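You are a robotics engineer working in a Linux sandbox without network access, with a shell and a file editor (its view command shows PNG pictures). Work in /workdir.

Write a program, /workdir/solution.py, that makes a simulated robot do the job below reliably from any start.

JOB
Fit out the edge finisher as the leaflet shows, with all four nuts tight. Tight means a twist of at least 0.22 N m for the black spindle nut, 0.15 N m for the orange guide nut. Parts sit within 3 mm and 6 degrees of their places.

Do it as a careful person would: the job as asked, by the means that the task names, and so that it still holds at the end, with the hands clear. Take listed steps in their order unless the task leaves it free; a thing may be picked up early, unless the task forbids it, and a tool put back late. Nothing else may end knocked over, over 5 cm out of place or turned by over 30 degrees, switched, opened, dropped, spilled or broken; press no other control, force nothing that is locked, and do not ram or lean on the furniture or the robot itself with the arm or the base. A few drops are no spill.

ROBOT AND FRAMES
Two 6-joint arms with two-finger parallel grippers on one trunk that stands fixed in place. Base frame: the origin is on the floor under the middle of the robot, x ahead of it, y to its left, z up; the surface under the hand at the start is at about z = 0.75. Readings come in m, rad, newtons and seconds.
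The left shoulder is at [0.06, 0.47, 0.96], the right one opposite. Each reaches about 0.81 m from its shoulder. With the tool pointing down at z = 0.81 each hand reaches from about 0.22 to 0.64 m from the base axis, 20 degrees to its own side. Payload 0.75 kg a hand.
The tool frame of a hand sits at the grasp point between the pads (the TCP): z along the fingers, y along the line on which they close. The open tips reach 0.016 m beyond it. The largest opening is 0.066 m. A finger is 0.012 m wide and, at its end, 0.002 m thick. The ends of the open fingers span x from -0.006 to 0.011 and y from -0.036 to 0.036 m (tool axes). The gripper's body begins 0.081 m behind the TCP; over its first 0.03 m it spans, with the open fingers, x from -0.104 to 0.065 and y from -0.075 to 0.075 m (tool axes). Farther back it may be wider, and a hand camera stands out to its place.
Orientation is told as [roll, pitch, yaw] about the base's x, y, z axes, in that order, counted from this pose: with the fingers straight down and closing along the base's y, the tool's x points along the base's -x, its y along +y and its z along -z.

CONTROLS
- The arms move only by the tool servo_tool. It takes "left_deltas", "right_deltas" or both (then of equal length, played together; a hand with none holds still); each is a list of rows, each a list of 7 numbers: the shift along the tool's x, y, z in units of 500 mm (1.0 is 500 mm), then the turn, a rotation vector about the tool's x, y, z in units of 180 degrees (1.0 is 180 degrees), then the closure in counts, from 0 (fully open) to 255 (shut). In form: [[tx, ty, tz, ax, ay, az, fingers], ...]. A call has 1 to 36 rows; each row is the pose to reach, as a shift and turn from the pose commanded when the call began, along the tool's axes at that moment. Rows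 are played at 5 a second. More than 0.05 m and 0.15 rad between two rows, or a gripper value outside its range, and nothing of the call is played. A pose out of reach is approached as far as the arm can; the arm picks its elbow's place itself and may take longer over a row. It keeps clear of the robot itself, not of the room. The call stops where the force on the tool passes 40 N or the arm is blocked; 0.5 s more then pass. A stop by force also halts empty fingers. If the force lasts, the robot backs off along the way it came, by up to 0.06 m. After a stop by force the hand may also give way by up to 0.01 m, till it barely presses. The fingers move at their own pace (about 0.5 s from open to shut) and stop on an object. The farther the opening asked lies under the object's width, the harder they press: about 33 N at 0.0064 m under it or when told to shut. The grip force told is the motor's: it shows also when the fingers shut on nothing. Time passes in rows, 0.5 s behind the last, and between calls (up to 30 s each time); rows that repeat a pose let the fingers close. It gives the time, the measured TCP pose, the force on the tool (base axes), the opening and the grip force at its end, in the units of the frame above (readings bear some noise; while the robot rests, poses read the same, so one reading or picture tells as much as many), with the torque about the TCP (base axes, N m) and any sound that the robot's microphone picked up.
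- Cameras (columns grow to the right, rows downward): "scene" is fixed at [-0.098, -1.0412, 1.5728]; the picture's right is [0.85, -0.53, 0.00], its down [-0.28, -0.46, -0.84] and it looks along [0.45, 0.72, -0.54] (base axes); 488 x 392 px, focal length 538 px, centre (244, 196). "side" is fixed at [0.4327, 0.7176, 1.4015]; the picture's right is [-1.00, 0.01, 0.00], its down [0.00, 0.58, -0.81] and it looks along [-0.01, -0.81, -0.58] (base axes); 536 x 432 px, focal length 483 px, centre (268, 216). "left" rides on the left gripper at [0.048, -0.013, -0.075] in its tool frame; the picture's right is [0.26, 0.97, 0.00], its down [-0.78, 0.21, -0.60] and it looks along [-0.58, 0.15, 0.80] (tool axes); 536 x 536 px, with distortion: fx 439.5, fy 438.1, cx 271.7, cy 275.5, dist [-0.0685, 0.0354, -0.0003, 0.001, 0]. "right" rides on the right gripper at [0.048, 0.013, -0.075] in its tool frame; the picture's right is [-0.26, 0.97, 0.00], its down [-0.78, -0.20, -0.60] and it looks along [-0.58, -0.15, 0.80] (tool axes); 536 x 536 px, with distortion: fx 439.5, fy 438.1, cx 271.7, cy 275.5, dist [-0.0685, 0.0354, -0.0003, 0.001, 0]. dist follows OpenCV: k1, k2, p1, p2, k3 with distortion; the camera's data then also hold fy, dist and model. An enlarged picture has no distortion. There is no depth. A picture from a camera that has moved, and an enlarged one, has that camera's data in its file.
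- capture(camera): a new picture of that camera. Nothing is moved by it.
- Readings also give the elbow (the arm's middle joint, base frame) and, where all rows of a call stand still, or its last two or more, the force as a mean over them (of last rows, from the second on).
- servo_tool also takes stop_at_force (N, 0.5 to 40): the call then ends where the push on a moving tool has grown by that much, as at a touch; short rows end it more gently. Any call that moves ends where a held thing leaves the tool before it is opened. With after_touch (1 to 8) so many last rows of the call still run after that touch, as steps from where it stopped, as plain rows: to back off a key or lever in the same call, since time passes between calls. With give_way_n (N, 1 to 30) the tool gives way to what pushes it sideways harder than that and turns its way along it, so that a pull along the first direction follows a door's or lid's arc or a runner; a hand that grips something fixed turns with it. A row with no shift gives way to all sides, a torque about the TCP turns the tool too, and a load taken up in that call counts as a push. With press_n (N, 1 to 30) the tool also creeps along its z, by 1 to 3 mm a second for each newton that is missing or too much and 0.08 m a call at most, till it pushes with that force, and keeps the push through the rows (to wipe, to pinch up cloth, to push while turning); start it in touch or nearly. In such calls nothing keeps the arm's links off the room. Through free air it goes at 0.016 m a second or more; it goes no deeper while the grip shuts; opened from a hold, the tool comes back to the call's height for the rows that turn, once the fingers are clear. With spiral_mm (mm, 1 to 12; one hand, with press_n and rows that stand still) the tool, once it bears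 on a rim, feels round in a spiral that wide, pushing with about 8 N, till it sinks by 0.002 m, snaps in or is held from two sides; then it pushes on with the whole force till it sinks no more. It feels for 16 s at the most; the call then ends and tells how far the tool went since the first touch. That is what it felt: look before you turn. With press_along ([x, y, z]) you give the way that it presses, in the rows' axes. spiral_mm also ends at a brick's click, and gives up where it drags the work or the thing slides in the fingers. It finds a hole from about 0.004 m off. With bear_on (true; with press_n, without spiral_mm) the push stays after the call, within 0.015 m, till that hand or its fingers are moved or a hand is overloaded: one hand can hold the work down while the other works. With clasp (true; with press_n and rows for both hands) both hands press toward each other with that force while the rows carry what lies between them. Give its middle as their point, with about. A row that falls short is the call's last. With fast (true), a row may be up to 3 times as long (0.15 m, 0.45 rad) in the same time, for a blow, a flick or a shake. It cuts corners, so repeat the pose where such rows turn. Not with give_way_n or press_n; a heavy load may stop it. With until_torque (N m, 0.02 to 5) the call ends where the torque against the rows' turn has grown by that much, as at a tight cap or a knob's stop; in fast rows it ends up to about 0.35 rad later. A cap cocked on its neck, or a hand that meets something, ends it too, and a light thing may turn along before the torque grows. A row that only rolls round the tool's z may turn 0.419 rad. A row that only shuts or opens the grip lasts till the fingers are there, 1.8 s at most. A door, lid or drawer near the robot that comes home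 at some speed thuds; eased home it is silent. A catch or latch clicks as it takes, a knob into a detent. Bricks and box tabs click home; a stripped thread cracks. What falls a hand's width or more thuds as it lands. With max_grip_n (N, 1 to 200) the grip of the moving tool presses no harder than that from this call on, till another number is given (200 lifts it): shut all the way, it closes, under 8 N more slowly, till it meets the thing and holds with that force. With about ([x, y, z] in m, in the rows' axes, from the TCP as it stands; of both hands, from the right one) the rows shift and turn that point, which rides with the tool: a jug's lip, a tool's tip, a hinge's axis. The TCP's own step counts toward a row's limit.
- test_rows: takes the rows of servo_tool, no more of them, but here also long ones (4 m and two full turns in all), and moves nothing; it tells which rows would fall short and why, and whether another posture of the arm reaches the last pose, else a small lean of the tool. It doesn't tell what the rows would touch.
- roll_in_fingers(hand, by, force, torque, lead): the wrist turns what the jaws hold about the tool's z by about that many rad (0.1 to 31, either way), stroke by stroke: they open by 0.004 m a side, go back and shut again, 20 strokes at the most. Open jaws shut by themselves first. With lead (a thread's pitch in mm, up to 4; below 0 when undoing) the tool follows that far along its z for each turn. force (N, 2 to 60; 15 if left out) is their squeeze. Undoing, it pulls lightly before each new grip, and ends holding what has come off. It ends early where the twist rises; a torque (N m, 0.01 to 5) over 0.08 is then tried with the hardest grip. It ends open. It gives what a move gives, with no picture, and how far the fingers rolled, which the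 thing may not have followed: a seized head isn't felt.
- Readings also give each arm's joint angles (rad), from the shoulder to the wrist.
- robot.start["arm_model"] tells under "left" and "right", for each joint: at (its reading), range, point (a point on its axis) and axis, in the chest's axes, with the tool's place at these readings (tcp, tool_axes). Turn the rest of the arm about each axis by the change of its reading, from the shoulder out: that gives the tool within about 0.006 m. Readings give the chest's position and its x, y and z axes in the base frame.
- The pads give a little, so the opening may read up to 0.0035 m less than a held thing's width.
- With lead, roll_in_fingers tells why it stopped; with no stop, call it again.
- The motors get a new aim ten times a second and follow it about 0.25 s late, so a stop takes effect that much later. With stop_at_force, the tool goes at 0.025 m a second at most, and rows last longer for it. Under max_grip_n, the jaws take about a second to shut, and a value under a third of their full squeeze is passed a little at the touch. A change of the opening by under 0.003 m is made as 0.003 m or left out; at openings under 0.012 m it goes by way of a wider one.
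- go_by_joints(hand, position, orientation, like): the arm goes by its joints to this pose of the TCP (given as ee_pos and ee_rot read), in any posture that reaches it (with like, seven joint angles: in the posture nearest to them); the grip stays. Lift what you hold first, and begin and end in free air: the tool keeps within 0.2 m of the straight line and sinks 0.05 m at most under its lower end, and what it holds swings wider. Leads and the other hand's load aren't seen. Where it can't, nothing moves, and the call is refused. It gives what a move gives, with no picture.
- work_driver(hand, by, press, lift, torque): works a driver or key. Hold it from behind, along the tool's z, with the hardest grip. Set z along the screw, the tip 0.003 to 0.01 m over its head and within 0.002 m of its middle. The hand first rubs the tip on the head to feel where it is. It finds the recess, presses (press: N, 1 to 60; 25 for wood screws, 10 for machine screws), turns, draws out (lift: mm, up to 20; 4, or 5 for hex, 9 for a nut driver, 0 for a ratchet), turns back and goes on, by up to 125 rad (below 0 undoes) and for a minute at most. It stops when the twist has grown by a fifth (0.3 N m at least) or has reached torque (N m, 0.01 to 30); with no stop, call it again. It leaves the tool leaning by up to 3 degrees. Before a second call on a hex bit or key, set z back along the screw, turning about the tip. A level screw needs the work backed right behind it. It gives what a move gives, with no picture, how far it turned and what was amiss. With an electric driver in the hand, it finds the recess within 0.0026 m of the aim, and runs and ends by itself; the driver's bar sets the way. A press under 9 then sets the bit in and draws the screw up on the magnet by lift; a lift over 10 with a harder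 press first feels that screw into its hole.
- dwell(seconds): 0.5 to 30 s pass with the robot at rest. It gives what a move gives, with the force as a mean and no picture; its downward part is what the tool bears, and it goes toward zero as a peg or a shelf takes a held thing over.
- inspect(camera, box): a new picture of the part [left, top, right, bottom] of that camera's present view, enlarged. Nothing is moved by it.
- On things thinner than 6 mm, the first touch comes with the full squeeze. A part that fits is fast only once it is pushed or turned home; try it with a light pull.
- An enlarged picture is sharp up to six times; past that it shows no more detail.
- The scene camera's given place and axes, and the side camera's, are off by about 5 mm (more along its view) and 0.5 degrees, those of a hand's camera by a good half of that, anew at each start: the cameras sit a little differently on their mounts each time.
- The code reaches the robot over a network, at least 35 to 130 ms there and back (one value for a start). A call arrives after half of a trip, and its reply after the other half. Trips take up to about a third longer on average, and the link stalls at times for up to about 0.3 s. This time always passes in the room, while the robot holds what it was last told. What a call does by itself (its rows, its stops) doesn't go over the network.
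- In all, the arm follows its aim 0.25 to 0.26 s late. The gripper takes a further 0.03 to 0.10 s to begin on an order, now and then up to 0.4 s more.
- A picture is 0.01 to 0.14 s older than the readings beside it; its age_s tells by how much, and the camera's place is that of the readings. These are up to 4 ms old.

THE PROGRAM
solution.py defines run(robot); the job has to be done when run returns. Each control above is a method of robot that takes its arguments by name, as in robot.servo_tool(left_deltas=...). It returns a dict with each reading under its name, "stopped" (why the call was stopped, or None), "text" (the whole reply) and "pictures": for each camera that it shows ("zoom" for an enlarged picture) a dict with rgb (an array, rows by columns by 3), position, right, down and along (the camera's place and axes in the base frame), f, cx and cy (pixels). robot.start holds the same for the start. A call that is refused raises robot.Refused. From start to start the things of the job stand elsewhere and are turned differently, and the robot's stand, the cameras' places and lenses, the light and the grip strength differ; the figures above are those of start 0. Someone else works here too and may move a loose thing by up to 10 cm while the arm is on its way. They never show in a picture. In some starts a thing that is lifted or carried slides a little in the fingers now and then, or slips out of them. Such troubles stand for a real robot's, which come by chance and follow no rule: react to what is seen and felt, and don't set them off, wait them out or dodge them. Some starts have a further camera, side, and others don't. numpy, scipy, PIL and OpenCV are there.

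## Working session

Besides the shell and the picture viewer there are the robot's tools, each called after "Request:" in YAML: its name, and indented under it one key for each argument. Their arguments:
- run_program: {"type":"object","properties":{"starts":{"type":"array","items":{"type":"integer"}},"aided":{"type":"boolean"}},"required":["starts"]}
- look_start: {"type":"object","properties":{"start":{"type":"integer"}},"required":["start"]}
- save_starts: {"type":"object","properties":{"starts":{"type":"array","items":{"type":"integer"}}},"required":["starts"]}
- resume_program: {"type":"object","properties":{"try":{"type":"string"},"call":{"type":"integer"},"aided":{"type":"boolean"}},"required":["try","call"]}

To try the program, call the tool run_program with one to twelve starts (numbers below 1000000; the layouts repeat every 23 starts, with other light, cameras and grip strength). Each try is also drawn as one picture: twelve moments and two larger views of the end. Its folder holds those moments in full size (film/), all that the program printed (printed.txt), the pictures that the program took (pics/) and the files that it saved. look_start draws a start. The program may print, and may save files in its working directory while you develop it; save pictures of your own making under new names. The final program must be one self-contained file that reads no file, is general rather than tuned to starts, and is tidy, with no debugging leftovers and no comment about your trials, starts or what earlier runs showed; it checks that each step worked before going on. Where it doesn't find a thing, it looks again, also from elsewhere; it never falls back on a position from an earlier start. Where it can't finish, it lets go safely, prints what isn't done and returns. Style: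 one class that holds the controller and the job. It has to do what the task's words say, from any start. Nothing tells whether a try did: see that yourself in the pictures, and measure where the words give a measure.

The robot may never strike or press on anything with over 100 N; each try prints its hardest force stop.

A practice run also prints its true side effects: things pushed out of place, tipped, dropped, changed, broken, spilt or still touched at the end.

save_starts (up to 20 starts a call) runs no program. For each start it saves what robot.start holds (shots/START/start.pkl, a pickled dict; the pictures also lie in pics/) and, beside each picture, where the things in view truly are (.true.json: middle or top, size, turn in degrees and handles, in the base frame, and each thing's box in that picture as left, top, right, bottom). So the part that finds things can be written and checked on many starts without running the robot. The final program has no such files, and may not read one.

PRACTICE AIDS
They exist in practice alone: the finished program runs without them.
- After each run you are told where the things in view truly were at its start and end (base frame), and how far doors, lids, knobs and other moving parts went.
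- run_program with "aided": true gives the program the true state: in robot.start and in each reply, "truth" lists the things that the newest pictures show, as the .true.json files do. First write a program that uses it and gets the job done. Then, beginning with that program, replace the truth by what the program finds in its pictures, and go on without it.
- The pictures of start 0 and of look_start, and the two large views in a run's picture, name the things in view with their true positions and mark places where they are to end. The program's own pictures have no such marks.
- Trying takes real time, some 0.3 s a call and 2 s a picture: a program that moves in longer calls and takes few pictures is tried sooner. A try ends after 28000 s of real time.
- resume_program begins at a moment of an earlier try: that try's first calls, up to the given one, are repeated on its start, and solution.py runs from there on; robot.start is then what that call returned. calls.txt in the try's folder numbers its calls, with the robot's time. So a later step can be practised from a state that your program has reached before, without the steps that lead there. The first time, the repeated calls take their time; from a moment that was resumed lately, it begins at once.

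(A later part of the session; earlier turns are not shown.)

```bash
cd /workdir; cat src/45_plan.py src/60_job.py src/90_run.py
```

```text
    # -------------------------------------------------------------------------------------- planning

    @staticmethod
    def grasp(kind, lean, height, ahead=0.0, cant=0.0):
        """The fingers' pose on a part, in its frame. With cant, one finger ends higher than the other."""
        height += 3.4 * abs(np.sin(lean)) - PARTS[kind].radius * abs(cant)
        ahead += min(PARTS[kind].height - height, 12) / 2 * np.tan(lean)
        return pose(turn((cant, 0, 0)) @ attitude(0, lean), (ahead, 0, height))

    def rate(self, hand, width, tips, relief, lift=0.0, load=np.empty((0, 3))):
        """The costs of these poses of the fingers, at this opening and with these points held, and the room that they have."""
        cost = (self.strain(hand, tips) + self.strain(hand, pose(None, UP * lift) @ tips)) / 2
        room, possible = np.zeros(cost.shape), np.isfinite(cost)
        if possible.any():
            room[possible] = self.clearance(relief, tips[possible], np.vstack([self.hand_points(hand, width), load]))
        return np.where(room > 1.5, cost + (np.maximum(10 - room, 0) / 3) ** 2, np.inf), room

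    def berths(self, kind, place, relief, lift=50.0, gaps=(0,), grasps=None):
        """For each hand and grasp, the best way for it to face a part at this place or a small gap above."""
        count, radius = {"wax": 4, "guide": 2}.get(kind, 36), PARTS[kind].radius
        places = np.array([place @ pose(turn(UP * 2 * np.pi * k / count), UP * gap) for gap in gaps for k in range(count)])
        grasps = grasps or [(self.grasp(kind, lean, height), (lean / 0.2) ** 2 / 2 + rank)
                            for lean in LEANS for rank, height in enumerate(GRIPS[kind])]
        tips = self.machine @ places @ np.array([grasp for grasp, _ in grasps])[:, None]
        result = []
        for hand in HANDS:
            costs, rooms = self.rate(hand, 2 * (radius + SLACK), tips, relief, lift)
            for (grasp, effort), cost, room in zip(grasps, costs + np.repeat(gaps, count) / 3, rooms):
                k = cost.argmin()
                result.append(SimpleNamespace(hand=hand, grasp=grasp, place=places[k], cost=cost[k] + effort,
                                              width=2 * (radius + np.clip(SLACK + 0.6 * (room[k] - 4), SLACK, 9))))
        return result

    def site_berths(self, step):
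        x, y, _, top = SITES[step.site]
        low = top - 4 if step.kind in PITCH else step.seat
        return self.berths(step.kind, pose(turn(UP * np.pi / 2), (x, y, low)), self.relief(), top + 12 - low, (0, 5, 10))

    def free_spots(self, kind, relief):
        """Some places on the bare table, near the robot, where a part can stand."""
        taken = (relief > -PLATE_HEIGHT).astype("u1")
        if kind == "guide":
            taken = cv2.dilate(taken, np.ones((1, 2 * int(GUIDE_HALF_LENGTH) - 50), "u1"))
        spots = lattice((80, 400, 0), 10) + (340, 0, TABLE)
        places = apply(inverse(self.machine), spots)
        room = cv2.distanceTransform(1 - taken, cv2.DIST_L2, 5)[self.cells(places)] - PARTS[kind].radius
        score = np.where(room > 16, np.minimum(room, 35) - np.abs(spots[:, 1]) / 10 - np.abs(spots[:, 0] - 300) / 10, -np.inf)
        for _ in range(6):
            best = score.argmax()
            if np.isfinite(score[best]):
                yield pose(turn(UP * np.pi / 2), places[best])
            score[np.linalg.norm(spots - spots[best], axis=1) < 55] = -np.inf

    def plan(self, kind, goals, grasps=None):
        """The cheapest move of a part toward one of these goals: straight there, or to where another grasp can take it on."""
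        def cheapest(part, sources, goals, further=0.0):
            source, goal = min(zip(sources, goals), key=lambda pair: pair[0].cost + pair[1].cost)
            return SimpleNamespace(part=part, source=source, goal=goal, final=not further, cost=source.cost + goal.cost + further)

        relief, parts = self.relief(), [part for part in self.loose if part.kind == kind]
        if not parts:
            raise Setback(f"no {kind} is to be seen")
        plans = [cheapest(part, self.berths(kind, part.place, self.relief(part), grasps=grasps), goals) for part in parts]
        if min(plan.cost for plan in plans) > EASY:
            sources = [(part, self.berths(kind, part.place, self.relief(part))) for part in parts]
            for spot in self.free_spots(kind, relief):
                stops = self.berths(kind, spot, relief)
                onward = cheapest(None, self.berths(kind, spot, relief, grasps=grasps) if grasps else stops, goals)
                plans += [cheapest(*source, stops, onward.cost + EASY) for source in sources]
        best = min(plans, key=lambda plan: plan.cost)
        if np.isinf(best.cost):
            raise Setback(f"there is no room to take the {kind} to where it is needed")
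        return best

    def hardship(self, part, place):
        """What it will cost to take a part from this place when the last turn of its kind has come."""
        last = max(index for index, step in enumerate(STEPS) if step.kind == part.kind)
        parts = [SimpleNamespace(kind=kind, place=pose(turn(UP * np.pi / 2), (*SITES[site][:2], seat))) for kind, site, seat in STEPS[:last]]
        parts += [other for other in self.loose if other.kind in [step.kind for step in STEPS[last + 1:]]]
        return min(way.cost for way in self.berths(part.kind, place, self.relief(part, parts)))

    def pinches(self, part, relief):
        """Ways to take a part that is hard to get at: also by its very top, off its middle and askew."""
        kind = part.kind
        grasps = [(self.grasp(kind, lean, height, ahead, cant), (lean / 0.25) ** 2 / 2 + rank + ahead / 4 + 10 * abs(cant))
                  for lean in np.arange(0, 0.7, 0.03) for rank, height in enumerate(GRIPS[kind])
                  for ahead in ((0, 5, 9) if height > 30 else (0,)) for cant in lattice([0.3 * (height > 30)], 0.1)[:, 0]]
        return self.berths(kind, part.place, relief, grasps=grasps)

    @staticmethod
    def lowest_corner(tip):
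        return -np.sign(tip[2, :3].round(6)) * FINGER_END

    def slides(self, part, place, relief, hand, tips, efforts, angle, width=0, load=np.empty((0, 3))):
        """Ways to slide a part in one direction, with the fingers at one of these poses, to where it is easy to take."""
        def gap(place):
            return min(free[self.cells(centre)] - radius for centre, radius, *_ in self.cylinders(part.kind, place))

        free, costs = cv2.distanceTransform((relief == -PLATE_HEIGHT).astype("u1"), cv2.DIST_L2, 5), efforts
        front, back = (apply(place, (end * GUIDE_HOLE * (part.kind == "guide"), 0, 0)) for end in (1, -1))
        for length in range(0, 201, 20):
            shift = length * along(angle)
            trailing = pose(turn(UP * heading(front + shift - back)), front + shift) @ pose(None, -apply(inverse(place), front))
            if gap(trailing) < min(gap(place), 7) - 1.5:
                return
            costs = np.maximum(costs, efforts + self.rate(hand, width, self.machine @ pose(None, shift) @ tips, relief, 40, load)[0])
            tips, efforts, costs = (values[costs < np.inf] for values in (tips, efforts, costs))
            if not len(tips):
                return
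            if length >= 40:
                yield SimpleNamespace(hand=hand, place=place, tip=tips[costs.argmin()], shift=shift,
                                      cost=costs.min() + length / 80 + self.hardship(part, trailing))

    def drags(self, part, relief):
        """Ways to pull a part with a corner of the shut fingers in its hole. A tall part would tip."""
        shape = PARTS[part.kind]
        if not shape.mouth or shape.height > 1.5 * shape.radius:
            return
        hole = np.array([GUIDE_HOLE * (part.kind == "guide"), 0, shape.height - 3])
        angles = np.array([(yaw, lean, roll) for yaw in np.arange(0, 6.25, 0.1)
                           for lean in np.arange(0.35, 1.06, 0.05) for roll in (-1, -0.5, 0, 0.5, 1)])
        grasps = [pose(attitude(yaw, lean) @ turn(UP * roll), hole) for yaw, lean, roll in angles]
        grasps = np.array([grasp @ pose(None, -self.lowest_corner(grasp)) for grasp in grasps])
        efforts = (np.maximum(angles[:, 1] - 0.6, 0) / 0.15) ** 2 + np.abs(angles[:, 2])
        for place in (part.place, part.place @ pose(turn(UP * np.pi)))[:1 + (part.kind == "guide")]:
            for hand in HANDS:
                best = (self.rate(hand, 0, self.machine @ place @ grasps, relief, 40)[0] + efforts).argsort()[:30]
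                for angle in DIRECTIONS:
                    yield from self.slides(part, place, relief, hand, place @ grasps[best], efforts[best], angle)

    def rake_grasps(self):
        return [(self.grasp("guide", lean, GRIPS["guide"][0], 22 - GUIDE_HALF_LENGTH), 0) for lean in RAKE_LEANS]

    @staticmethod
    def rods(kind):
        """Poses of the guide in which its end, or a side near that, is about to push a part's rim along x; their costs."""
        radius, height = PARTS[kind][:2]
        end = lattice((12, 12, 6), 1.0) + (GUIDE_HALF_LENGTH - 12, 0, 6)
        rods, efforts = [], []
        for face in [np.eye(3)] + [turn((0, np.pi / 2, 0)) @ turn((k * np.pi / 2, 0, 0)) for k in range(4)]:
            for slope, spin in lattice((0.2, 1.2), (0.1, 0.15)) + (0.5, 0):
                rotation = turn((0, slope, 0)) @ turn((spin, 0, 0)) @ face
                points = end @ rotation.T
                rim = points[:, 2].min() + min(height - 1.5, 12)
                points = points[points[:, 2] < rim]
                touch = points[points[:, 0] > points[:, 0].max() - 0.7].mean(0)
                for aside in (-3.5, 0, 3.5):
                    rods.append(pose(rotation, (-radius - STAND_OFF - touch[0], aside - touch[1], height - rim)))
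                    efforts.append(abs(aside) / 3 + 2 * (face[0, 0] < 0.5) + spin ** 2)
        return np.array(rods), np.array(efforts)

    def rakes(self, part, relief):
        """For each hand and grasp of the guide, the best way to push a part with it."""
        rods, efforts = self.rods(part.kind)
        outline = lattice((GUIDE_HALF_LENGTH, 12, 6), (10, 6, 6)) + 6 * UP
        for hand in HANDS:
            for grasp, _ in self.rake_grasps():
                ways = [SimpleNamespace(cost=np.inf)]
                for angle in DIRECTIONS:
                    tips = pose(turn(UP * angle), part.place[:3, 3]) @ rods @ grasp
                    ways += self.slides(part, part.place, relief, hand, tips, efforts, angle, 24, apply(inverse(grasp), outline))
                yield min(ways, key=lambda way: way.cost)

    def way_out(self, part, relief):
        """The cost of the best way to move a part that is hard to get at, and the action for it."""
        options = [(way.cost, partial(self.pinch, part, way)) for way in self.pinches(part, relief)]
        options += [(way.cost, partial(self.drag, part, way)) for way in self.drags(part, relief)]
        if min(cost for cost, _ in options) > 2 * EASY and part.kind != "guide":
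            ways = list(self.rakes(part, relief))
            options.append((min(way.cost for way in ways) + EASY, partial(self.rake, part, ways)))
        return min(options, key=lambda option: option[0])

    def plan_rescue(self, part):
        """What to do now if a part would be hard to take later on: move it, or first a neighbour that is in the way."""
        hardship = self.hardship(part, part.place)
        if hardship < EASY + 2:
            return None
        cost, rescue = self.way_out(part, self.relief(part))
        nearest = sorted(self.loose, key=lambda other: np.linalg.norm((other.place - part.place)[:2, 3]))
        for count in range(1, min(len(nearest), 4)) if min(cost, hardship) > 3 * EASY else ():
            if self.way_out(part, self.relief(parts=self.fitted + nearest[count + 1:]))[0] < min(cost, hardship) - EASY:
                way = min(self.pinches(nearest[count], self.relief(nearest[count])), key=lambda way: way.cost)
                if way.cost < np.inf:
                    return partial(self.pinch, nearest[count], way)
        return rescue if cost < hardship - 1 else None

    def plan_strokes(self, nut, seat):
        """The hand, its grasp and the falling run of yaws that turn a nut farthest in one stroke."""
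        relief, options = self.relief(nut), []
        seated = pose(None, (*nut.place[:2, 3], seat))
        for hand, arm in self.arm.items():
            yaws = heading(apply(inverse(self.machine), arm.shoulder) * -1 + seated[:3, 3]) + np.arange(2.4, -2.45, -0.1)
            for lean in (0.0, 0.1, 0.2, 0.3, 0.4, 0.5):
                grasp = self.grasp(nut.kind, lean, GRIPS[nut.kind][0])
                tips = np.array([self.machine @ seated @ pose(turn(UP * yaw)) @ grasp for yaw in yaws])
                cost, room = self.rate(hand, 2 * (PARTS[nut.kind].radius + SLACK), tips, relief, nut.place[2, 3] - seat)
                good = np.r_[False, (cost < 7) & (room > 4), False]
                for first, last in np.flatnonzero(np.diff(good)).reshape(-1, 2):
                    options.append(SimpleNamespace(hand=hand, grasp=grasp, yaws=yaws[first:last],
                                                   worth=(last - first - 1) * (1 - 1.2 * lean) / (1 + cost[first:last].mean() / 8)))
        if not options:
            raise Setback(f"there is no room to turn the {nut.kind}")
        return max(options, key=lambda option: option.worth)

    # ------------------------------------------------------------------------------------------- job

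    def check_seat(self, step):
        """See that the part fitted last sits where it belongs; if it is stuck higher up, take it off and fit it again."""
        for _ in range(3):
            part = self.fitted[-1]
            self.lookout(part.way.hand, part, part.way.grasp)
            above = self.gauge(part.way.hand, part, SITES[step.site][3] - step.seat + 8)
            if above is None:
                break
            if above < 2.8:
                return
            self.fitted.pop()
            part.place = shifted(part.place, UP * above)
            self.ask_opening(part.way.hand, part.way.width)
            self.pick_up(part.way.hand, part, part.way.grasp)
            self.insert(part.way, step)
        raise Setback(f"the {step.kind} does not sit at its place on the {step.site}")

    def prepare(self):
        """Move the parts that would be hard to take later on, while the machine still leaves room for that."""
        while self.rescues < RESCUES and (rescue := next(filter(None, map(self.plan_rescue, self.loose)), None)):
            self.rescues += 1
            try:
                rescue()
            except Setback as setback:
                self.note(setback)
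                self.clear_hands()
                self.survey()

    def clear_hands(self):
        """Empty both hands and take them out of the way."""
        for hand, arm in self.arm.items():
            if arm.held and not self.grips(hand, arm.held.kind):
                arm.held = None
            if arm.held:
                self.put_aside(hand)
            elif self.reading[hand + "_grasp_force"] > 3:
                self.set_opening(hand, self.opening(hand) + 2 * SLACK)
        for hand, arm in self.arm.items():
            if not arm.parked:
                self.park(hand)

    def find_on_site(self, step):
        """The step's part, in a list, if it shows on its site."""
        way = min(self.site_berths(step), key=lambda way: way.cost)
        part = SimpleNamespace(kind=step.kind, way=way, place=levelled(way.place, step.seat + 5 * (step.kind in PITCH)))
        self.lookout(way.hand, part, way.grasp)
        above = self.gauge(way.hand, part, SITES[step.site][3] - step.seat + 8)
        if above is None or part.place[2, 3] + above < step.seat - 3:
            return []
        if step.kind in PITCH:
            part.place[2, 3] += above
        return [part]

    def recover(self, index):
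        """After a setback, look anew where the parts are: first on the step's site, then on the table."""
        self.clear_hands()
        released = self.fitted[index:]
        del self.fitted[index:]
        self.fitted += self.find_on_site(STEPS[index])
        if STEPS[index].kind in self.survey() and len(self.fitted) == index:
            self.fitted += released

    def note(self, setback):
        """Tell of a setback, and keep the next attempts off the pose in which it came."""
        print(f"Setback: {setback}.")
        for hand, arm in self.arm.items():
            if not arm.parked:
                arm.troubles = [*arm.troubles[-2:], self.tip_pose(hand)]

    def do_step(self, index):
        step = STEPS[index]
        for attempt in range(ATTEMPTS):
            try:
                if attempt:
                    self.recover(index)
                if attempt or not index:
                    self.prepare()
                if len(self.fitted) == index:
                    self.insert(self.fetch(step.kind, self.site_berths(step)).goal, step)
                return self.tighten(step) if step.kind in PITCH else self.check_seat(step)
            except Setback as setback:
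                self.note(setback)
        raise Setback(f"the {step.kind} could not be fitted to the {step.site}")

    def get_ready(self):
        for hand in HANDS:
            self.park(hand)
        self.find_machine()
        for hand in HANDS:
            self.learn_arm(hand)
        self.survey()

    def run(self):
        done = 0
        try:
            self.get_ready()
            while done < len(STEPS):
                self.do_step(done)
                done += 1
                for arm in self.arm.values():
                    arm.troubles = []
        except (Setback, self.robot.Refused) as setback:
            print(f"Stopped: {setback}.")
        try:
            self.clear_hands()
        except (Setback, self.robot.Refused) as setback:
            print(f"The hands could not be cleared: {setback}.")
        for step in STEPS[done:]:
            print(f"Not done: the {step.kind} on the {step.site}.")
        if done == len(STEPS):
            print("The edge finisher is fitted out and its four nuts are tight.")


def run(robot):
    EdgeFinisherJob(robot).run()
```

```bash
cd /workdir; cat src/50_hands.py
```

```text
    # -------------------------------------------------------------------------------------- handling

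    def measure(self, hand, kind, guess, *searches):
        """Fit a part, at about this pose in the world, in a close picture. Tells its pose and how well it fits.

        A search is a spread, a reach and a depth; the wider ones are made only where the first do not fit well.
        """
        shape = PARTS[kind]
        view = self.look(hand, None if kind == "guide" else apply(guess, UP * 0.7 * shape.height),
                         1.2 * shape.radius + 0.3 * shape.height + 6)
        held = self.arm[hand].held
        squashed = (self.opening(hand) + 0.7) / (2 * shape.radius) if held and held.kind == kind and kind in SQUEEZE else 1.0
        best = None
        for search in searches:
            fit = self.fit_part(view, kind, inverse(view.camera) @ guess, *search, squashed=squashed)
            if best is None or fit.share > best.share + 0.08:
                best = fit
            if best.share > 0.62:
                break
        return view.camera @ best.pose, best.share

    def lookout(self, hand, part, grasp):
        """Go to where the hand's camera has a part's top in view, if possible straight above this grasp."""
        arm, picture = self.arm[hand], self.robot.start["pictures"][hand]
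        width = OPEN * (1 - arm.closure / 255)
        view = SimpleNamespace(picture=picture, rgb=picture["rgb"], hand=hand)
        view.blocked = self.finger_mask(view, width)
        near = self.machine @ part.place @ grasp
        top = apply(self.machine @ part.place, UP * PARTS[part.kind].height)
        ahead = heading(top - arm.shoulder)
        above = [shifted(near, UP * (top[2] + rise - near[2, 3])) for rise in (15, 30, 50, 80)]
        aside = [self.viewpoint(hand, top, ahead + swing, lean, top[2] + rise)
                 for rise in (50, 100, 160) for lean in (0, 0.25, 0.5) for swing in np.arange(-2.1, 2.2, 0.35)]
        best, relief = (-np.inf, None), self.relief()
        for tips, detour in ((above, 0), (aside, 0.15)):
            tips = np.array([self.within_reach(arm, tip, 3) for tip in tips])
            cost, room = self.rate(hand, width, tips, relief)
            for tip in tips[np.isfinite(cost) & (room > 4)]:
                camera = tip @ inverse(arm.tip)
                shows = self.showing(view, part, camera) * (2.5 if part.kind == "guide" else 1)
                score = min(shows, 0.7) - np.linalg.norm(camera[:3, 3] - top) / 1500 - detour
                best = max(best, (score, tip), key=lambda pair: pair[0])
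            if best[0] > 0.45:
                break
        if best[1] is None:
            raise Setback(f"the {part.kind} cannot be looked at")
        self.travel(hand, best[1])

    def locate(self, hand, part, grasp, width):
        """Look closely at a loose part, which may lie on something low, and correct its place. Tells by how much."""
        self.ask_opening(hand, width)
        self.lookout(hand, part, grasp)
        found, share = self.measure(hand, part.kind, self.machine @ part.place,
                                    (self.doubt(part.kind, 4), 7), (self.doubt(part.kind, 4, 2, 0.06), 7, 2))
        if share < 0.42:
            raise Setback(f"the {part.kind} is no longer where it was")
        before, found = part.place, inverse(self.machine) @ found
        part.place = levelled(found, max(found[2, 3], before[2, 3]) if found[2, 2] < 0.9995 else before[2, 3])
        return np.linalg.norm((part.place - before)[:2, 3])

    def lower_round(self, hand, part, grasp):
        """Bring the open fingers down round a part."""
        tip = self.machine @ part.place @ grasp
        above = shifted(tip, UP * max(PARTS[part.kind].height - grasp[2, 3] + 8, 13))
        self.travel(hand, above)
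        self.settle(hand, above, level=1.2, height=3, angle=0.015)
        self.move(hand, [shifted(tip, UP * 2)], 5)
        error = self.settle(hand, tip, level=0.8, height=1.2, angle=0.05)
        if np.abs(error).max() > 3.5:
            raise Setback(f"the fingers do not get down round the {part.kind}")

    def rise(self, hand, by):
        self.move(hand, [shifted(self.tip_pose(hand), UP * by)], 8)

    def grips(self, hand, kind):
        return (-9 if kind in SQUEEZE else -5) < self.opening(hand) - 2 * PARTS[kind].radius < 2.5

    def pick_up(self, hand, part, grasp):
        arm = self.arm[hand]
        self.lower_round(hand, part, grasp)
        self.set_opening(hand, 0, max_grip_n=SQUEEZE.get(part.kind, FULL_GRIP))
        if not self.grips(hand, part.kind):
            self.set_opening(hand, 2 * (PARTS[part.kind].radius + SLACK))
            raise Setback(f"the fingers missed the {part.kind}")
        arm.held = SimpleNamespace(kind=part.kind, pose=inverse(self.tip_pose(hand)) @ self.machine @ part.place)
        self.loose = [other for other in self.loose if other is not part]
        self.rise(hand, 25)
        self.see_hold(hand)

    def see_hold(self, hand):
        """Make sure that the hand still has its part, and see how that sits in the fingers. Tells whether it shows."""
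        held = self.arm[hand].held
        if not self.grips(hand, held.kind):
            raise Setback(f"the {held.kind} slipped out of the fingers")
        spin, flat_sided = self.doubt(held.kind, 1)[5], held.kind == "guide"
        searches = [([reach] * 3 + [0.002 if flat_sided else tilt, tilt, spin], reach, reach - 1)
                    for reach, tilt in ((3, 0.02), (8, 0.03), (5, 0.1))]
        found, share = self.measure(hand, held.kind, self.tip_pose(hand) @ held.pose, *searches)
        if share > 0.45:
            held.pose = inverse(self.tip_pose(hand)) @ found
        return share > 0.45

    def check_hold(self, hand, grasp):
        held = self.arm[hand].held
        if not self.see_hold(hand) or (grasp @ held.pose)[2, 2] < np.cos(0.25):
            raise Setback(f"the {held.kind} does not sit well in the fingers")

    def held_place(self, hand):
        return inverse(self.machine) @ self.tip_pose(hand) @ self.arm[hand].held.pose

    def let_go(self, hand, width):
        """Open the fingers. Tells the part as it stands then."""
        arm = self.arm[hand]
        part = SimpleNamespace(kind=arm.held.kind, place=self.held_place(hand))
        self.set_opening(hand, width)
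        arm.held = None
        return part

    def set_down(self, way):
        """Put the held part on the table."""
        hand, held = way.hand, self.arm[way.hand].held
        goal = self.machine @ way.place
        self.travel(hand, shifted(goal, UP * 20) @ inverse(held.pose))
        self.see_hold(hand)
        foot = inverse(held.pose)[:3, 3] * (1, 1, 0)
        self.settle(hand, shifted(goal, UP * 8) @ inverse(held.pose), apply(held.pose, foot), level=2, height=2)
        self.sink(hand, apply(goal, foot) - UP, apply(held.pose, foot))
        part = self.let_go(hand, way.width)
        part.place = levelled(part.place, -PLATE_HEIGHT)
        self.loose.append(part)
        self.rise(hand, PARTS[part.kind].height - way.grasp[2, 3] + 15)

    def put_aside(self, hand):
        """Set the held part down on a free spot of the table."""
        held, relief = self.arm[hand].held, self.relief()
        ways = [way for spot in self.free_spots(held.kind, relief)
                for way in self.berths(held.kind, spot, relief, gaps=(0, 5, 12), grasps=[(inverse(held.pose), 0)])
                if way.hand == hand]
        if not any(np.isfinite(way.cost) for way in ways):
            raise Setback(f"there is no room to set the {held.kind} down")
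        self.set_down(min(ways, key=lambda way: way.cost))

    def fetch(self, kind, goals, grasps=None):
        """Take a part in a grasp that suits one of these goals, by way of the table if need be. Tells the plan for it."""
        for _ in range(6):
            plan = self.plan(kind, goals, grasps)
            plan.part.place = plan.source.place
            if self.locate(plan.source.hand, plan.part, plan.source.grasp, plan.source.width) > 3:
                continue
            self.pick_up(plan.source.hand, plan.part, plan.source.grasp)
            if plan.final:
                return plan
            self.set_down(plan.goal)
        raise Setback(f"the {kind} cannot be taken in the right grasp")

    def pinch(self, part, way):
        """Lift a part from where it is hard to get at."""
        part.place = way.place
        if self.locate(way.hand, part, way.grasp, way.width) < 3:
            self.pick_up(way.hand, part, way.grasp)
            self.put_aside(way.hand)

    def drag(self, part, way):
        """Put a corner of the shut fingers in a part's hole and pull the part along the table."""
        hand, grasp, part.place = way.hand, inverse(way.place) @ way.tip, way.place
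        if self.locate(hand, part, grasp, 0) > 3:
            return
        tip = self.machine @ part.place @ grasp
        corner = self.lowest_corner(tip)
        self.travel(hand, shifted(tip, UP * 20))
        self.settle(hand, shifted(tip, UP * 7), corner, level=0.7)
        tip = shifted(tip, UP * (self.sink(hand, apply(tip, corner) - 3 * UP, corner, 6, 6.3) - 8))
        self.follow(hand, [tip, shifted(tip, self.machine[:3, :3] @ way.shift)], pace=5, free=False)
        self.rise(hand, 25)
        self.survey()

    def rake(self, part, ways):
        """Take the guide by one end and push a part along the table with the other, a short way at a time."""
        plan = self.fetch("guide", ways, self.rake_grasps())
        way, hand, held = plan.goal, plan.goal.hand, self.arm[plan.goal.hand].held
        rod, length = way.tip @ inverse(plan.source.grasp), np.linalg.norm(way.shift)
        ahead, aside = way.shift / length, np.cross(UP, way.shift / length)

        def behind_part(shift):
            moved = (part.place - way.place)[:3, 3]
            return self.machine @ shifted(rod, moved - aside * np.clip(moved @ aside, -2, 2) + shift) @ inverse(held.pose)

        self.travel(hand, behind_part(UP * 45))
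        for stroke in range(int(length / 30) + 4):
            self.see_hold(hand)
            found, share = self.measure(hand, part.kind, self.machine @ part.place, (self.doubt(part.kind, 4), 7), (self.doubt(part.kind, 8), 16))
            if share > 0.42:
                part.place = levelled(inverse(self.machine) @ found, part.place[2, 3])
            elif not stroke:
                raise Setback(f"the {part.kind} is no longer where it was")
            left = length - (part.place - way.place)[:3, 3] @ ahead
            if left < 6:
                break
            end = apply(held.pose, (GUIDE_HALF_LENGTH, 0, 6))
            if not stroke:
                self.settle(hand, behind_part(UP * 45), end, level=1.2, height=3)
            self.settle(hand, behind_part(0), end, level=1, height=1)
            self.move(hand, [behind_part(ahead * (STAND_OFF + min(left, 30)))], 4)
            part.place = shifted(part.place, ahead * min(left, 30))
            self.move(hand, [behind_part(0)], 8)
        self.rise(hand, 60)
        self.set_down(plan.source)
        self.survey()

    def sight_machine(self, hand):
        """The machine's pose as it shows from where the hand is now."""
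        view = self.look(hand)
        fit = self.fit_edges(view, self.machine_edges, inverse(view.camera) @ self.machine, [0.5] * 3 + [0.001] * 3, 9)
        return view.camera @ fit.pose if fit.share > 0.5 and fit.support > 30 else self.machine

    def insert(self, way, step):
        """Lower the held part onto its post or into its socket, and let it go there."""
        hand, held = way.hand, self.arm[way.hand].held
        top = SITES[step.site][3]
        self.travel(hand, self.machine @ levelled(way.place, top + 13) @ inverse(held.pose))
        for miss in ((0, 0), (0, 0), (1.5, 0), (-1.5, 0), (0, 1.5), (0, -1.5)):
            self.settle(hand, self.machine @ levelled(way.place, top + 8) @ inverse(held.pose), held.pose[:3, 3], level=1, height=2)
            self.check_hold(hand, way.grasp)
            mouth = self.sight_machine(hand) @ levelled(way.place, top) @ pose(None, (*miss, 0))
            self.settle(hand, shifted(mouth, UP * 3) @ inverse(held.pose), held.pose[:3, 3], level=0.45, height=1.2)
            depth, enough = (4.5, 1.8) if step.kind in PITCH else (7, 4)
            self.sink(hand, mouth[:3, 3] - UP * depth, held.pose[:3, 3], 10, depth + 0.3)
            if self.see_hold(hand):
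                offset = difference(mouth, self.tip_pose(hand) @ held.pose)
                if offset[2] < -enough and np.linalg.norm(offset[:2]) < 2.4 and np.linalg.norm(offset[3:5]) < 0.12:
                    break
            self.rise(hand, 8)
        else:
            raise Setback(f"the {step.kind} does not go on the {step.site}")
        if step.kind in PITCH:
            self.start_thread(hand)
        else:
            self.slide_down(hand, shifted(mouth, UP * (way.place[2, 3] + 1 - top))[:3, 3])
        height = self.let_go(hand, way.width).place[2, 3]
        place = levelled(way.place, height if step.kind in PITCH else step.seat)
        self.fitted.append(SimpleNamespace(kind=step.kind, way=way, place=place))
        self.rise(hand, PARTS[step.kind].height - way.grasp[2, 3] + 12)

    def slide_down(self, hand, goal):
        """Lower the held part along what guides it. Where it catches high up, ease off and sway it; the rest it can slide alone."""
        point = self.arm[hand].held.pose[:3, 3]
        way = goal - apply(self.tip_pose(hand), point)
        tip = shifted(self.tip_pose(hand), way)
        if way[2] < -12:
            self.follow(hand, [shifted(tip, 9 * UP)], pace=6, free=False)
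        for sway in (2.5, 3.5, 4.5, 0):
            left = self.sink(hand, goal, point, 5)
            if left < 12 or not sway:
                break
            self.follow(hand, [shifted(tip, sway * np.sin(0.8 * k) * along(0.2 * k) + UP * max(left + 4 - 0.3 * k, 0))
                               for k in range(33)], free=False)

    def gauge(self, hand, part, travel=0.0):
        """How far above its place, by about this much at most, a part on the machine stands; None if it does not show."""
        for lift in np.arange(0, travel + 1, 15):
            found, share = self.measure(hand, part.kind, self.machine @ shifted(part.place, UP * lift),
                                        (self.doubt(part.kind, 1, 3, 0.005), 3, 4), (self.doubt(part.kind, 2, 8, 0.01), 8, 10))
            offset = (inverse(self.machine) @ found - part.place)[:3, 3]
            if share > 0.42 and np.linalg.norm(offset[:2]) < 3.5:
                return offset[2]
        return None

    # ------------------------------------------------------------------------------------------ nuts

    def round_nut(self, place, grasp, yaws, lead=0.0):
        """The poses of the fingers as they go round a nut's axis, sinking by lead for each turn."""
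        return np.array([self.machine @ pose(turn(UP * yaw), place[:3, 3] + UP * lead * (yaw - yaws[0]) / (2 * np.pi)) @ grasp
                         for yaw in yaws])

    def start_thread(self, hand):
        """Give the held nut its first turn, with a light push."""
        held, place = self.arm[hand].held, self.held_place(hand)
        tips = self.round_nut(shifted(place, -2 * UP), inverse(held.pose), heading(place[:, 0]) - np.arange(0.1, 2.4, 0.1))
        count = np.r_[np.isfinite(self.rate(hand, 2 * (PARTS[held.kind].radius + SLACK), tips, self.relief())[0]), False].argmin()
        if count:
            self.follow(hand, tips[:count], free=False, until_torque=0.2)

    def nut_yaw(self, way):
        """How far the fingers have gone round the nut."""
        middle = way.yaws.mean()
        return middle + wrap(heading((inverse(self.machine) @ self.tip_pose(way.hand) @ inverse(way.grasp))[:, 0]) - middle)

    def regrip(self, way, nut, seat):
        """Open the fingers and take them back round the nut. Tells how far above its seat that still is."""
        hand = way.hand
        self.set_opening(hand, 2 * PARTS[nut.kind].radius + 12)
        back = self.round_nut(nut.place, way.grasp, np.r_[way.yaws[way.yaws > self.nut_yaw(way)][::-1], way.yaws[0]])
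        self.move(hand, back, 40)
        self.settle(hand, back[-1], level=0.8, height=1.6, angle=0.03)
        above = self.gauge(hand, nut)
        if above is None:
            raise Setback(f"the {nut.kind} does not show on its thread")
        height = nut.place[2, 3] + above
        nut.place[2, 3] = max(nut.place[2, 3] + 0.7 * above, seat)
        return height - seat

    def grip_nut(self, hand, nut, force):
        self.set_opening(hand, 0, max_grip_n=force)
        if not self.grips(hand, nut.kind):
            raise Setback(f"the fingers missed the {nut.kind}")

    def stroke(self, way, nut, yaws):
        """Turn the gripped nut through these yaws. Tells how far the fingers have crept off it sideways."""
        tips = self.round_nut(nut.place, way.grasp, yaws, PITCH[nut.kind])
        self.follow(way.hand, tips[1:], free=False)
        nut.place[2, 3] -= PITCH[nut.kind] * (yaws[0] - yaws[-1]) / (2 * np.pi)
        return abs(difference(tips[-1], self.tip_pose(way.hand))[0])

    def pull(self, way, nut, step):
        """Turn the gripped nut by steps until the fingers slip round it. Tells whether the twist has shown it tight."""
        yaw, tight = way.yaws[0], 0
        while yaw - step > way.yaws[-1] and tight < 3:
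            crept = self.stroke(way, nut, [yaw, yaw - step])
            twist = -np.dot(self.reading[way.hand + "_torque"], self.read_tool(way.hand)[:3, 2])
            tight += twist > TIGHT[nut.kind] + WRIST_FRICTION
            yaw, step = yaw - step, 0.12 if twist > 2.5 * WRIST_FRICTION else step
            if crept > 4.5:
                break
        return tight > 0

    def tighten(self, step):
        """Run the nut down with a light grip, then pull it with the full one, which slips before a thread can strip."""
        nut, pitch = self.fitted[-1], PITCH[step.kind]
        way = self.plan_strokes(nut, step.seat)
        first, last = way.yaws[[0, -1]]
        self.ask_opening(way.hand, 2 * PARTS[nut.kind].radius + 12)
        self.lower_round(way.hand, SimpleNamespace(kind=nut.kind, place=pose(turn(UP * first), nut.place[:3, 3])), way.grasp)
        tight = 0
        for _ in range(int(2 * np.pi * (nut.place[2, 3] - step.seat + 3) / pitch / (first - last)) + 12):
            gap = self.regrip(way, nut, step.seat)
            if gap > 1.5:
                self.grip_nut(way.hand, nut, 12)
                self.stroke(way, nut, way.yaws[way.yaws > first - 2 * np.pi * (gap - 1) / pitch])
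            else:
                self.grip_nut(way.hand, nut, FULL_GRIP)
                tight += self.pull(way, nut, 0.12 if tight else 0.25)
                nut.place[2, 3] = max(nut.place[2, 3], step.seat)
            if tight == 3:
                self.set_opening(way.hand, 2 * PARTS[nut.kind].radius + 12)
                return self.rise(way.hand, 30)
        raise Setback(f"the {step.kind} on the {step.site} does not get tight")
```

```bash
cd /workdir; ls runs/050_start19 | head -30; grep -vE "^\s*$" runs/050_start19/o.txt | cut -c1-220 | sed -n 1,400p | grep -nE "RESCUE|Setback|STOCK|stock|PLAN|drum" | cut -c1-240 | head -70; cat dev/hook.py | head -120
```

```text
calls.txt
film
film.png
log.pkl
m_0116.pkl
m_0183.pkl
m_0275.pkl
m_0281.pkl
m_0283.pkl
m_0289.pkl
m_0291.pkl
m_0306.pkl
m_0308.pkl
m_0315.pkl
m_0317.pkl
m_0322.pkl
m_0324.pkl
m_0330.pkl
m_0791.pkl
m_0793.pkl
m_0795.pkl
m_0797.pkl
m_0799.pkl
m_0936.pkl
m_0938.pkl
m_0940.pkl
m_0942.pkl
m_0944.pkl
m_1081.pkl
m_1083.pkl
5:#111 STOCK missing [] weakest [('felt', 2.31), ('burnisher', 2.35), ('wax', 2.47)]
7:#111 RESCUE rake drum left at [109.  96.] cost 7.6 lean 0.86 head -0.26 cant 0.30 [  0. 100.   0.]
8:#111 PLAN guide left lean 0.60 z 5.4 from [-117.  153.] yaw -1.58 w 42 c 1.9 to [109.  96. -52.] yaw 0.00 c 7.6 
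10:Setback: the guide is no longer where it was.
14:#161 STOCK missing [] weakest [('felt', 2.31), ('burnisher', 2.37), ('wax', 2.46)]
15:#161 RESCUE rake drum left at [109.  95.] cost 7.7 lean 0.86 head -0.26 cant 0.30 [  0. 100.   0.]
16:#161 PLAN guide left lean 0.60 z 5.4 from [-148.  202.] yaw -1.57 w 42 c 3.2 to [109.  95. -52.] yaw 0.00 c 7.7 
21:Setback: the drum is no longer where it was.
26:#245 STOCK missing [] weakest [('felt', 2.31), ('burnisher', 2.38), ('wax', 2.47)]
27:#245 RESCUE rake drum left at [109.  95.] cost 8.0 lean 1.28 head -1.48 cant -0.14 [  0. 160.   0.]
28:#245 PLAN guide left lean 0.60 z 5.4 from [-135.   75.] yaw -1.58 w 42 c 2.3 to [109.  95. -52.] yaw 0.00 c 8.0 
51:#382 STOCK missing ['drum'] weakest [('felt', 2.31), ('burnisher', 2.4), ('wax', 2.45)]
52:#426 STOCK missing ['drum'] weakest [('felt', 2.36), ('burnisher', 2.4), ('wax', 2.46)]
54:#470 STOCK missing ['drum'] weakest [('burnisher', 2.31), ('felt', 2.35), ('wax', 2.44)]
56:#470 RESCUE drag guide left at [-120.   55.] cost 0.8 lean 0.35 head -0.94 cant 0.00 [-39. -10.   0.]
61:#534 STOCK missing ['drum'] weakest [('felt', 2.3), ('burnisher', 2.37), ('wax', 2.46)]
62:#578 STOCK missing ['drum'] weakest [('felt', 2.39), ('burnisher', 2.41), ('wax', 2.46)]
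64:#622 STOCK missing ['drum'] weakest [('burnisher', 2.33), ('felt', 2.38), ('wax', 2.44)]
66:#622 PLAN jar left lean 0.40 z 22.3 from [  8. 238.] yaw -0.70 w 51 c 2.2 to [ 58. 103.   0.] yaw -0.52 c 2.2 
77:#660 PLAN wax right lean 0.50 z 30.6 from [ 108. -289.] yaw -0.05 w 38 c 3.3 to [  60. -106.    0.] yaw -0.00 c 8.1 
88:#699 PLAN collar left lean 0.40 z 3.8 from [ 91. 319.] yaw -0.17 w 50 c 2.0 to [12. 50.  0.] yaw -0.70 c 2.2 
99:#740 PLAN collar right lean 0.50 z 4.1 from [-124.  -80.] yaw -0.17 w 48 c 4.1 to [ 12. -50.   0.] yaw 0.70 c 3.4 
110:Setback: no drum is to be seen.
118:#843 STOCK missing ['drum'] weakest [('felt', 2.29), ('burnisher', 2.36), ('orange nut', 2.46)]
119:#887 STOCK missing ['drum'] weakest [('felt', 2.35), ('burnisher', 2.37), ('orange nut', 2.49)]
120:#931 STOCK missing ['drum'] weakest [('burnisher', 2.32), ('felt', 2.38), ('orange nut', 2.52)]
121:Setback: no drum is to be seen.
130:#988 STOCK missing ['drum'] weakest [('felt', 2.3), ('burnisher', 2.35), ('orange nut', 2.46)]
131:#1032 STOCK missing ['drum'] weakest [('felt', 2.38), ('burnisher', 2.4), ('orange nut', 2.46)]
132:#1076 STOCK missing ['drum'] weakest [('burnisher', 2.33), ('felt', 2.37), ('orange nut', 2.47)]
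133:Setback: no drum is to be seen.
142:#1133 STOCK missing ['drum'] weakest [('felt', 2.3), ('burnisher', 2.36), ('orange nut', 2.43)]
143:#1177 STOCK missing ['drum'] weakest [('felt', 2.35), ('burnisher', 2.38), ('orange nut', 2.45)]
145:#1221 STOCK missing ['drum'] weakest [('burnisher', 2.32), ('felt', 2.37), ('orange nut', 2.48)]
146:Setback: no drum is to be seen.
155:#1278 STOCK missing ['drum'] weakest [('felt', 2.29), ('burnisher', 2.38), ('orange nut', 2.48)]
156:#1322 STOCK missing ['drum'] weakest [('felt', 2.37), ('burnisher', 2.39), ('orange nut', 2.5)]
158:#1366 STOCK missing ['drum'] weakest [('burnisher', 2.33), ('felt', 2.39), ('orange nut', 2.52)]
159:Setback: no drum is to be seen.
168:#1423 STOCK missing ['drum'] weakest [('felt', 2.3), ('burnisher', 2.36), ('orange nut', 2.43)]
169:#1467 STOCK missing ['drum'] weakest [('felt', 2.38), ('burnisher', 2.39), ('orange nut', 2.47)]
170:#1511 STOCK missing ['drum'] weakest [('burnisher', 2.32), ('felt', 2.37), ('orange nut', 2.51)]
171:Setback: no drum is to be seen.
172:Stopped: the drum could not be fitted to the short spindle.
173:Not done: the drum on the short spindle.

import pickle, time, traceback
class Rec:
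    def __init__(s,robot):
        s._r=robot; s.start=robot.start; s.Refused=robot.Refused; s.log=[('start',{},robot.start)]; s.truth=robot.start.get('truth')
    def __getattr__(s,n):
        def f(**kw):
            r=getattr(s._r,n)(**kw)
            if r.get('pictures') and 'truth' in r: s.truth=r['truth']
            s.log.append((n,kw,{k:v for k,v in r.items() if k not in ('pictures','truth')})); return r
        return f
_F=open('o.txt','w')
np.set_printoptions(linewidth=200,suppress=True,precision=2)
def P(*a): print(*a,file=_F,flush=True)
BASE=0;RESUME=None;RESUME0='/workdir/runs/022_start4/log.pkl'
def run(robot):
    rec=Rec(robot)
    if RESUME:
        job=EdgeFinisherJob.__new__(EdgeFinisherJob);job.__dict__.update(pickle.load(open(RESUME,'rb')));job.robot=rec
        job.reading=robot.start if 'left_ee_pos' in robot.start else job.reading
        for h,a in job.arm.items():
            a.troubles=[]
            if not hasattr(a,'aim'):
                q=job.read_angles(h);sag,band=job.friction(a,q);a.lead=np.clip((a.lag-sag)/band,-1,1);a.aim=job.aim_for(a,q,a.lead);a.reviews=0
        rec.start=pickle.load(open(RESUME0,'rb'))[0][2];rec.truth=rec.start.get('truth')
    else: job=EdgeFinisherJob(rec)
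    try: experiment(job,rec)
    except Exception: P(traceback.format_exc())
    if ERR: P('follow errors mean',np.mean(ERR,0)[:3],'sd',np.std(ERR,0)[:3],len(ERR))
    if OVT: P('overtravel',np.percentile(OVT,[50,90,99,100],axis=0).T.round(1).tolist())
    pickle.dump(rec.log,open('log.pkl','wb'))
    pickle.dump({k:v for k,v in job.__dict__.items() if k!='robot' and not callable(v)},open('state.pkl','wb'))
NAMES={'steel collar':'collar','sanding drum':'drum','grooved burnisher':'burnisher','brass spacer':'spacer','felt buff':'felt','strap guide':'guide','beeswax stick':'wax','little gum jar':'jar','black spindle nut':'black nut','orange guide nut':'orange nut'}
def setup(j,hands=HANDS):
    for h in HANDS: j.park(h)
    j.find_machine();P('machine',j.machine[:3,3])
    for h in hands: j.learn_arm(h)
    P('machine',j.machine[:3,3],[round(s.misfit) for s in j.sightings])
def T0(rec,kind,near=None):
    c=[t for t in rec.start['truth'] if NAMES.get(t['name'])==kind]
    if near is not None: c.sort(key=lambda t:np.linalg.norm(np.array(t['centre'][:2])*1000-near))
    return np.array([c[0]['centre'][0]*1000,c[0]['centre'][1]*1000,TABLE])
def ST(j,h,tag=''):
    r=j.reading;t=j.tip_pose(h)
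    P(tag,'#%d'%(len(j.robot.log)-1),'tip',t[:3,3],'F',r[h+'_ft_force'],'T',r[h+'_torque'],'w %.1f'%j.opening(h),'g',r[h+'_grasp_force'],r.get('stopped') or '',r.get('sound') or '')
def TR(rec,kind,near):
    c=[t for t in rec.truth if NAMES.get(t['name'])==kind]
    c.sort(key=lambda t:np.linalg.norm(np.array(t['centre'][:2])*1000-near[:2]))
    return (c[0]['centre'],c[0]['yaw'],c[0]['tilt']) if c else None
def overlay(j,view,rel,edges,name,scale=2):
    pts,tan,pol=edges(inverse(rel)[:3,3]);seen,px,n=j.project_edges(view,rel,pts,tan);ok=j.in_sight(view,seen,px)
    im=cv2.resize(view.rgb.astype('u1'),None,fx=scale,fy=scale,interpolation=cv2.INTER_CUBIC)
    for p in px[ok]: cv2.circle(im,tuple(((p+.5)*scale).astype(int).tolist()),1,(0,255,0),-1)
    if name: cv2.imwrite(name,im[...,::-1])
    return im
def SAVE(j,name='mid.pkl'):
    pickle.dump({k:v for k,v in j.__dict__.items() if k!='robot'},open(name,'wb'));P('SAVED',name,'at call',BASE+len(j.robot.log)-1)
def TZ(j,h):
    return float(np.array(j.reading[h+'_torque'])@j.read_tool(h)[:3,2])
def tilt(p): return np.degrees(p[:2,2])
def trace(j):
    """log the main calls"""
    C=EdgeFinisherJob
    def wrapm(name,after):
        f=getattr(C,name)
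        def g(s,*a,**k):
            n=len(s.robot.log);r=f(s,*a,**k);after(s,r,len(s.robot.log)-n,*a,**k);return r
        setattr(C,name,g)
    lean=lambda g:np.arctan2(g[0,2],-g[2,2])
    N=lambda s:'#%d'%(BASE+len(s.robot.log)-1)
    wrapm('plan',lambda s,p,n,kind,*a:P(N(s),'PLAN',kind,p.source.hand,'lean %.2f z %.1f'%(lean(p.source.grasp),p.source.grasp[2,3]),'from',p.source.place[:2,3].round(),'yaw %.2f w %.0f c %.1f'%(heading(p.source.place[:,0]),p.source.width,p.source.cost),'to',p.goal.place[:3,3].round(),'yaw %.2f c %.1f'%(heading(p.goal.place[:,0]),p.goal.cost),'' if p.final else 'RELAY'))
    wrapm('plan_strokes',lambda s,w,n,*a:P(N(s),'STROKES',w.hand,'lean %.1f'%lean(w.grasp),w.yaws[[0,-1]]))
    fp=C.fit_part
    def fit_part(s,view,kind,guess,*a,**k):
        f=fp(s,view,kind,guess,*a,**k);s.lastfit=(view,f);return f
    C.fit_part=fit_part
    def meas(s,r,n,h,kind,guess,*a):
        import sys
        who=sys._getframe(2).f_code.co_name;d=difference(guess,r[0]);view,f=s.lastfit;s.lastfit=None;f.pose=inverse(view.camera)@r[0]
        m=inverse(s.machine)@r[0]
        P(N(s),'  ',who,'d',d[:3].round(1),np.degrees(d[3:]).round(1),'share %.2f'%r[1],'at',m[:3,3].round(1),'tilt',tilt(m).round(1),'w %.1f'%s.opening(h),TR(s.robot,kind,r[0][:3,3]) if s.robot.truth else '')
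        if PICS and r[1]<.6: pickle.dump((view.picture,view.hand,view.camera,s.opening(h),s.machine,kind,inverse(view.camera)@guess,a,f.pose),open('m_%04d.pkl'%(BASE+len(s.robot.log)-1),'wb'))
        if PICS: overlay(s,view,f.pose,lambda e:s.part_edges(kind,e),'o_%04d.jpg'%(BASE+len(s.robot.log)-1),1)
    wrapm('measure',meas)
    wrapm('sight_machine',lambda s,m,n,h:P(N(s),'   sight',(apply(m,s.held_place(h)[:3,3])-apply(s.machine,s.held_place(h)[:3,3])).round(2),np.degrees(difference(s.machine,m)[3:]).round(2)))
    F=lambda s,h:np.round(s.reading[h+'_ft_force']).tolist()
    wrapm('sink',lambda s,r,n,h,*a,**k:P(N(s),'   sink left %.1f in %d'%(r,n),'F',F(s,h),s.held_place(h)[:3,3].round(1) if s.arm[h].held else ''))
    se=C.settle
    def settle(s,h,*a,**k):
        n=len(s.robot.log);o=s.overtravel(h);r=se(s,h,*a,**k);n=len(s.robot.log)-n;o2=s.overtravel(h);OVT.append((np.linalg.norm(o),np.linalg.norm(o2-o)))
        if n>13 or VERB or np.linalg.norm(o2-o)>8: P(N(s),'   settle',r.round(1),'in',n,'overtravel',o.round(1),o2.round(1))
        return r
    C.settle=settle
    lg=C.let_go
    def let_go(s,h,w):
        P(N(s),'   let go at',s.held_place(h)[:3,3].round(1),'tilt',tilt(s.held_place(h)).round(1),'F',F(s,h));return lg(s,h,w)
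    C.let_go=let_go
    cl=C.call
    def call(s,name,**k):
        r=cl(s,name,**k)
        for key in r:
            if 'out of reach' in key: P(N(s),'   !! short',r[key])
        if r.get('stopped') or r.get('sound'): P(N(s),'   !!',r.get('stopped'),r.get('sound'))
        if name=='servo_tool':
            for h in HANDS:
                if np.linalg.norm(r[h+'_ft_force'])>27: P(N(s),'   !! force',h,r[h+'_ft_force'])
        return r
    C.call=call
    fo=C.follow
    def follow(s,h,*a,**k):
        import sys
        who=sys._getframe(1).f_code.co_name;r=fo(s,h,*a,**k)
        e=(s.tip_pose(h)-s.within_reach(s.arm[h],a[0][-1]))[:3,3];ERR.append((*e,s.read_angles(h)[2],k.get('free',True)))
        if np.abs(e).max()>6 and not r: P(N(s),'   follow off',who,e.round(1),'q2 %.2f'%s.read_angles(h)[2])
        if who in('stroke','start_thread'): P(N(s),'     ',who,'Tz %.2f'%TZ(s,h),'T',s.reading[h+'_torque'],'F',F(s,h),'yaw %.2f'%heading(-s.tip_pose(h)[:,0]),'w %.1f'%s.opening(h))
        return r
    C.follow=follow
    wrapm('take_stock',lambda s,r,n,v:P(N(s),'STOCK missing',r,'weakest',[(p.kind,round(float(p.score),2)) for p in sorted(s.loose,key=lambda p:p.score)[:3]]))
    def wrapr(name):
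        rs=getattr(C,name)
```

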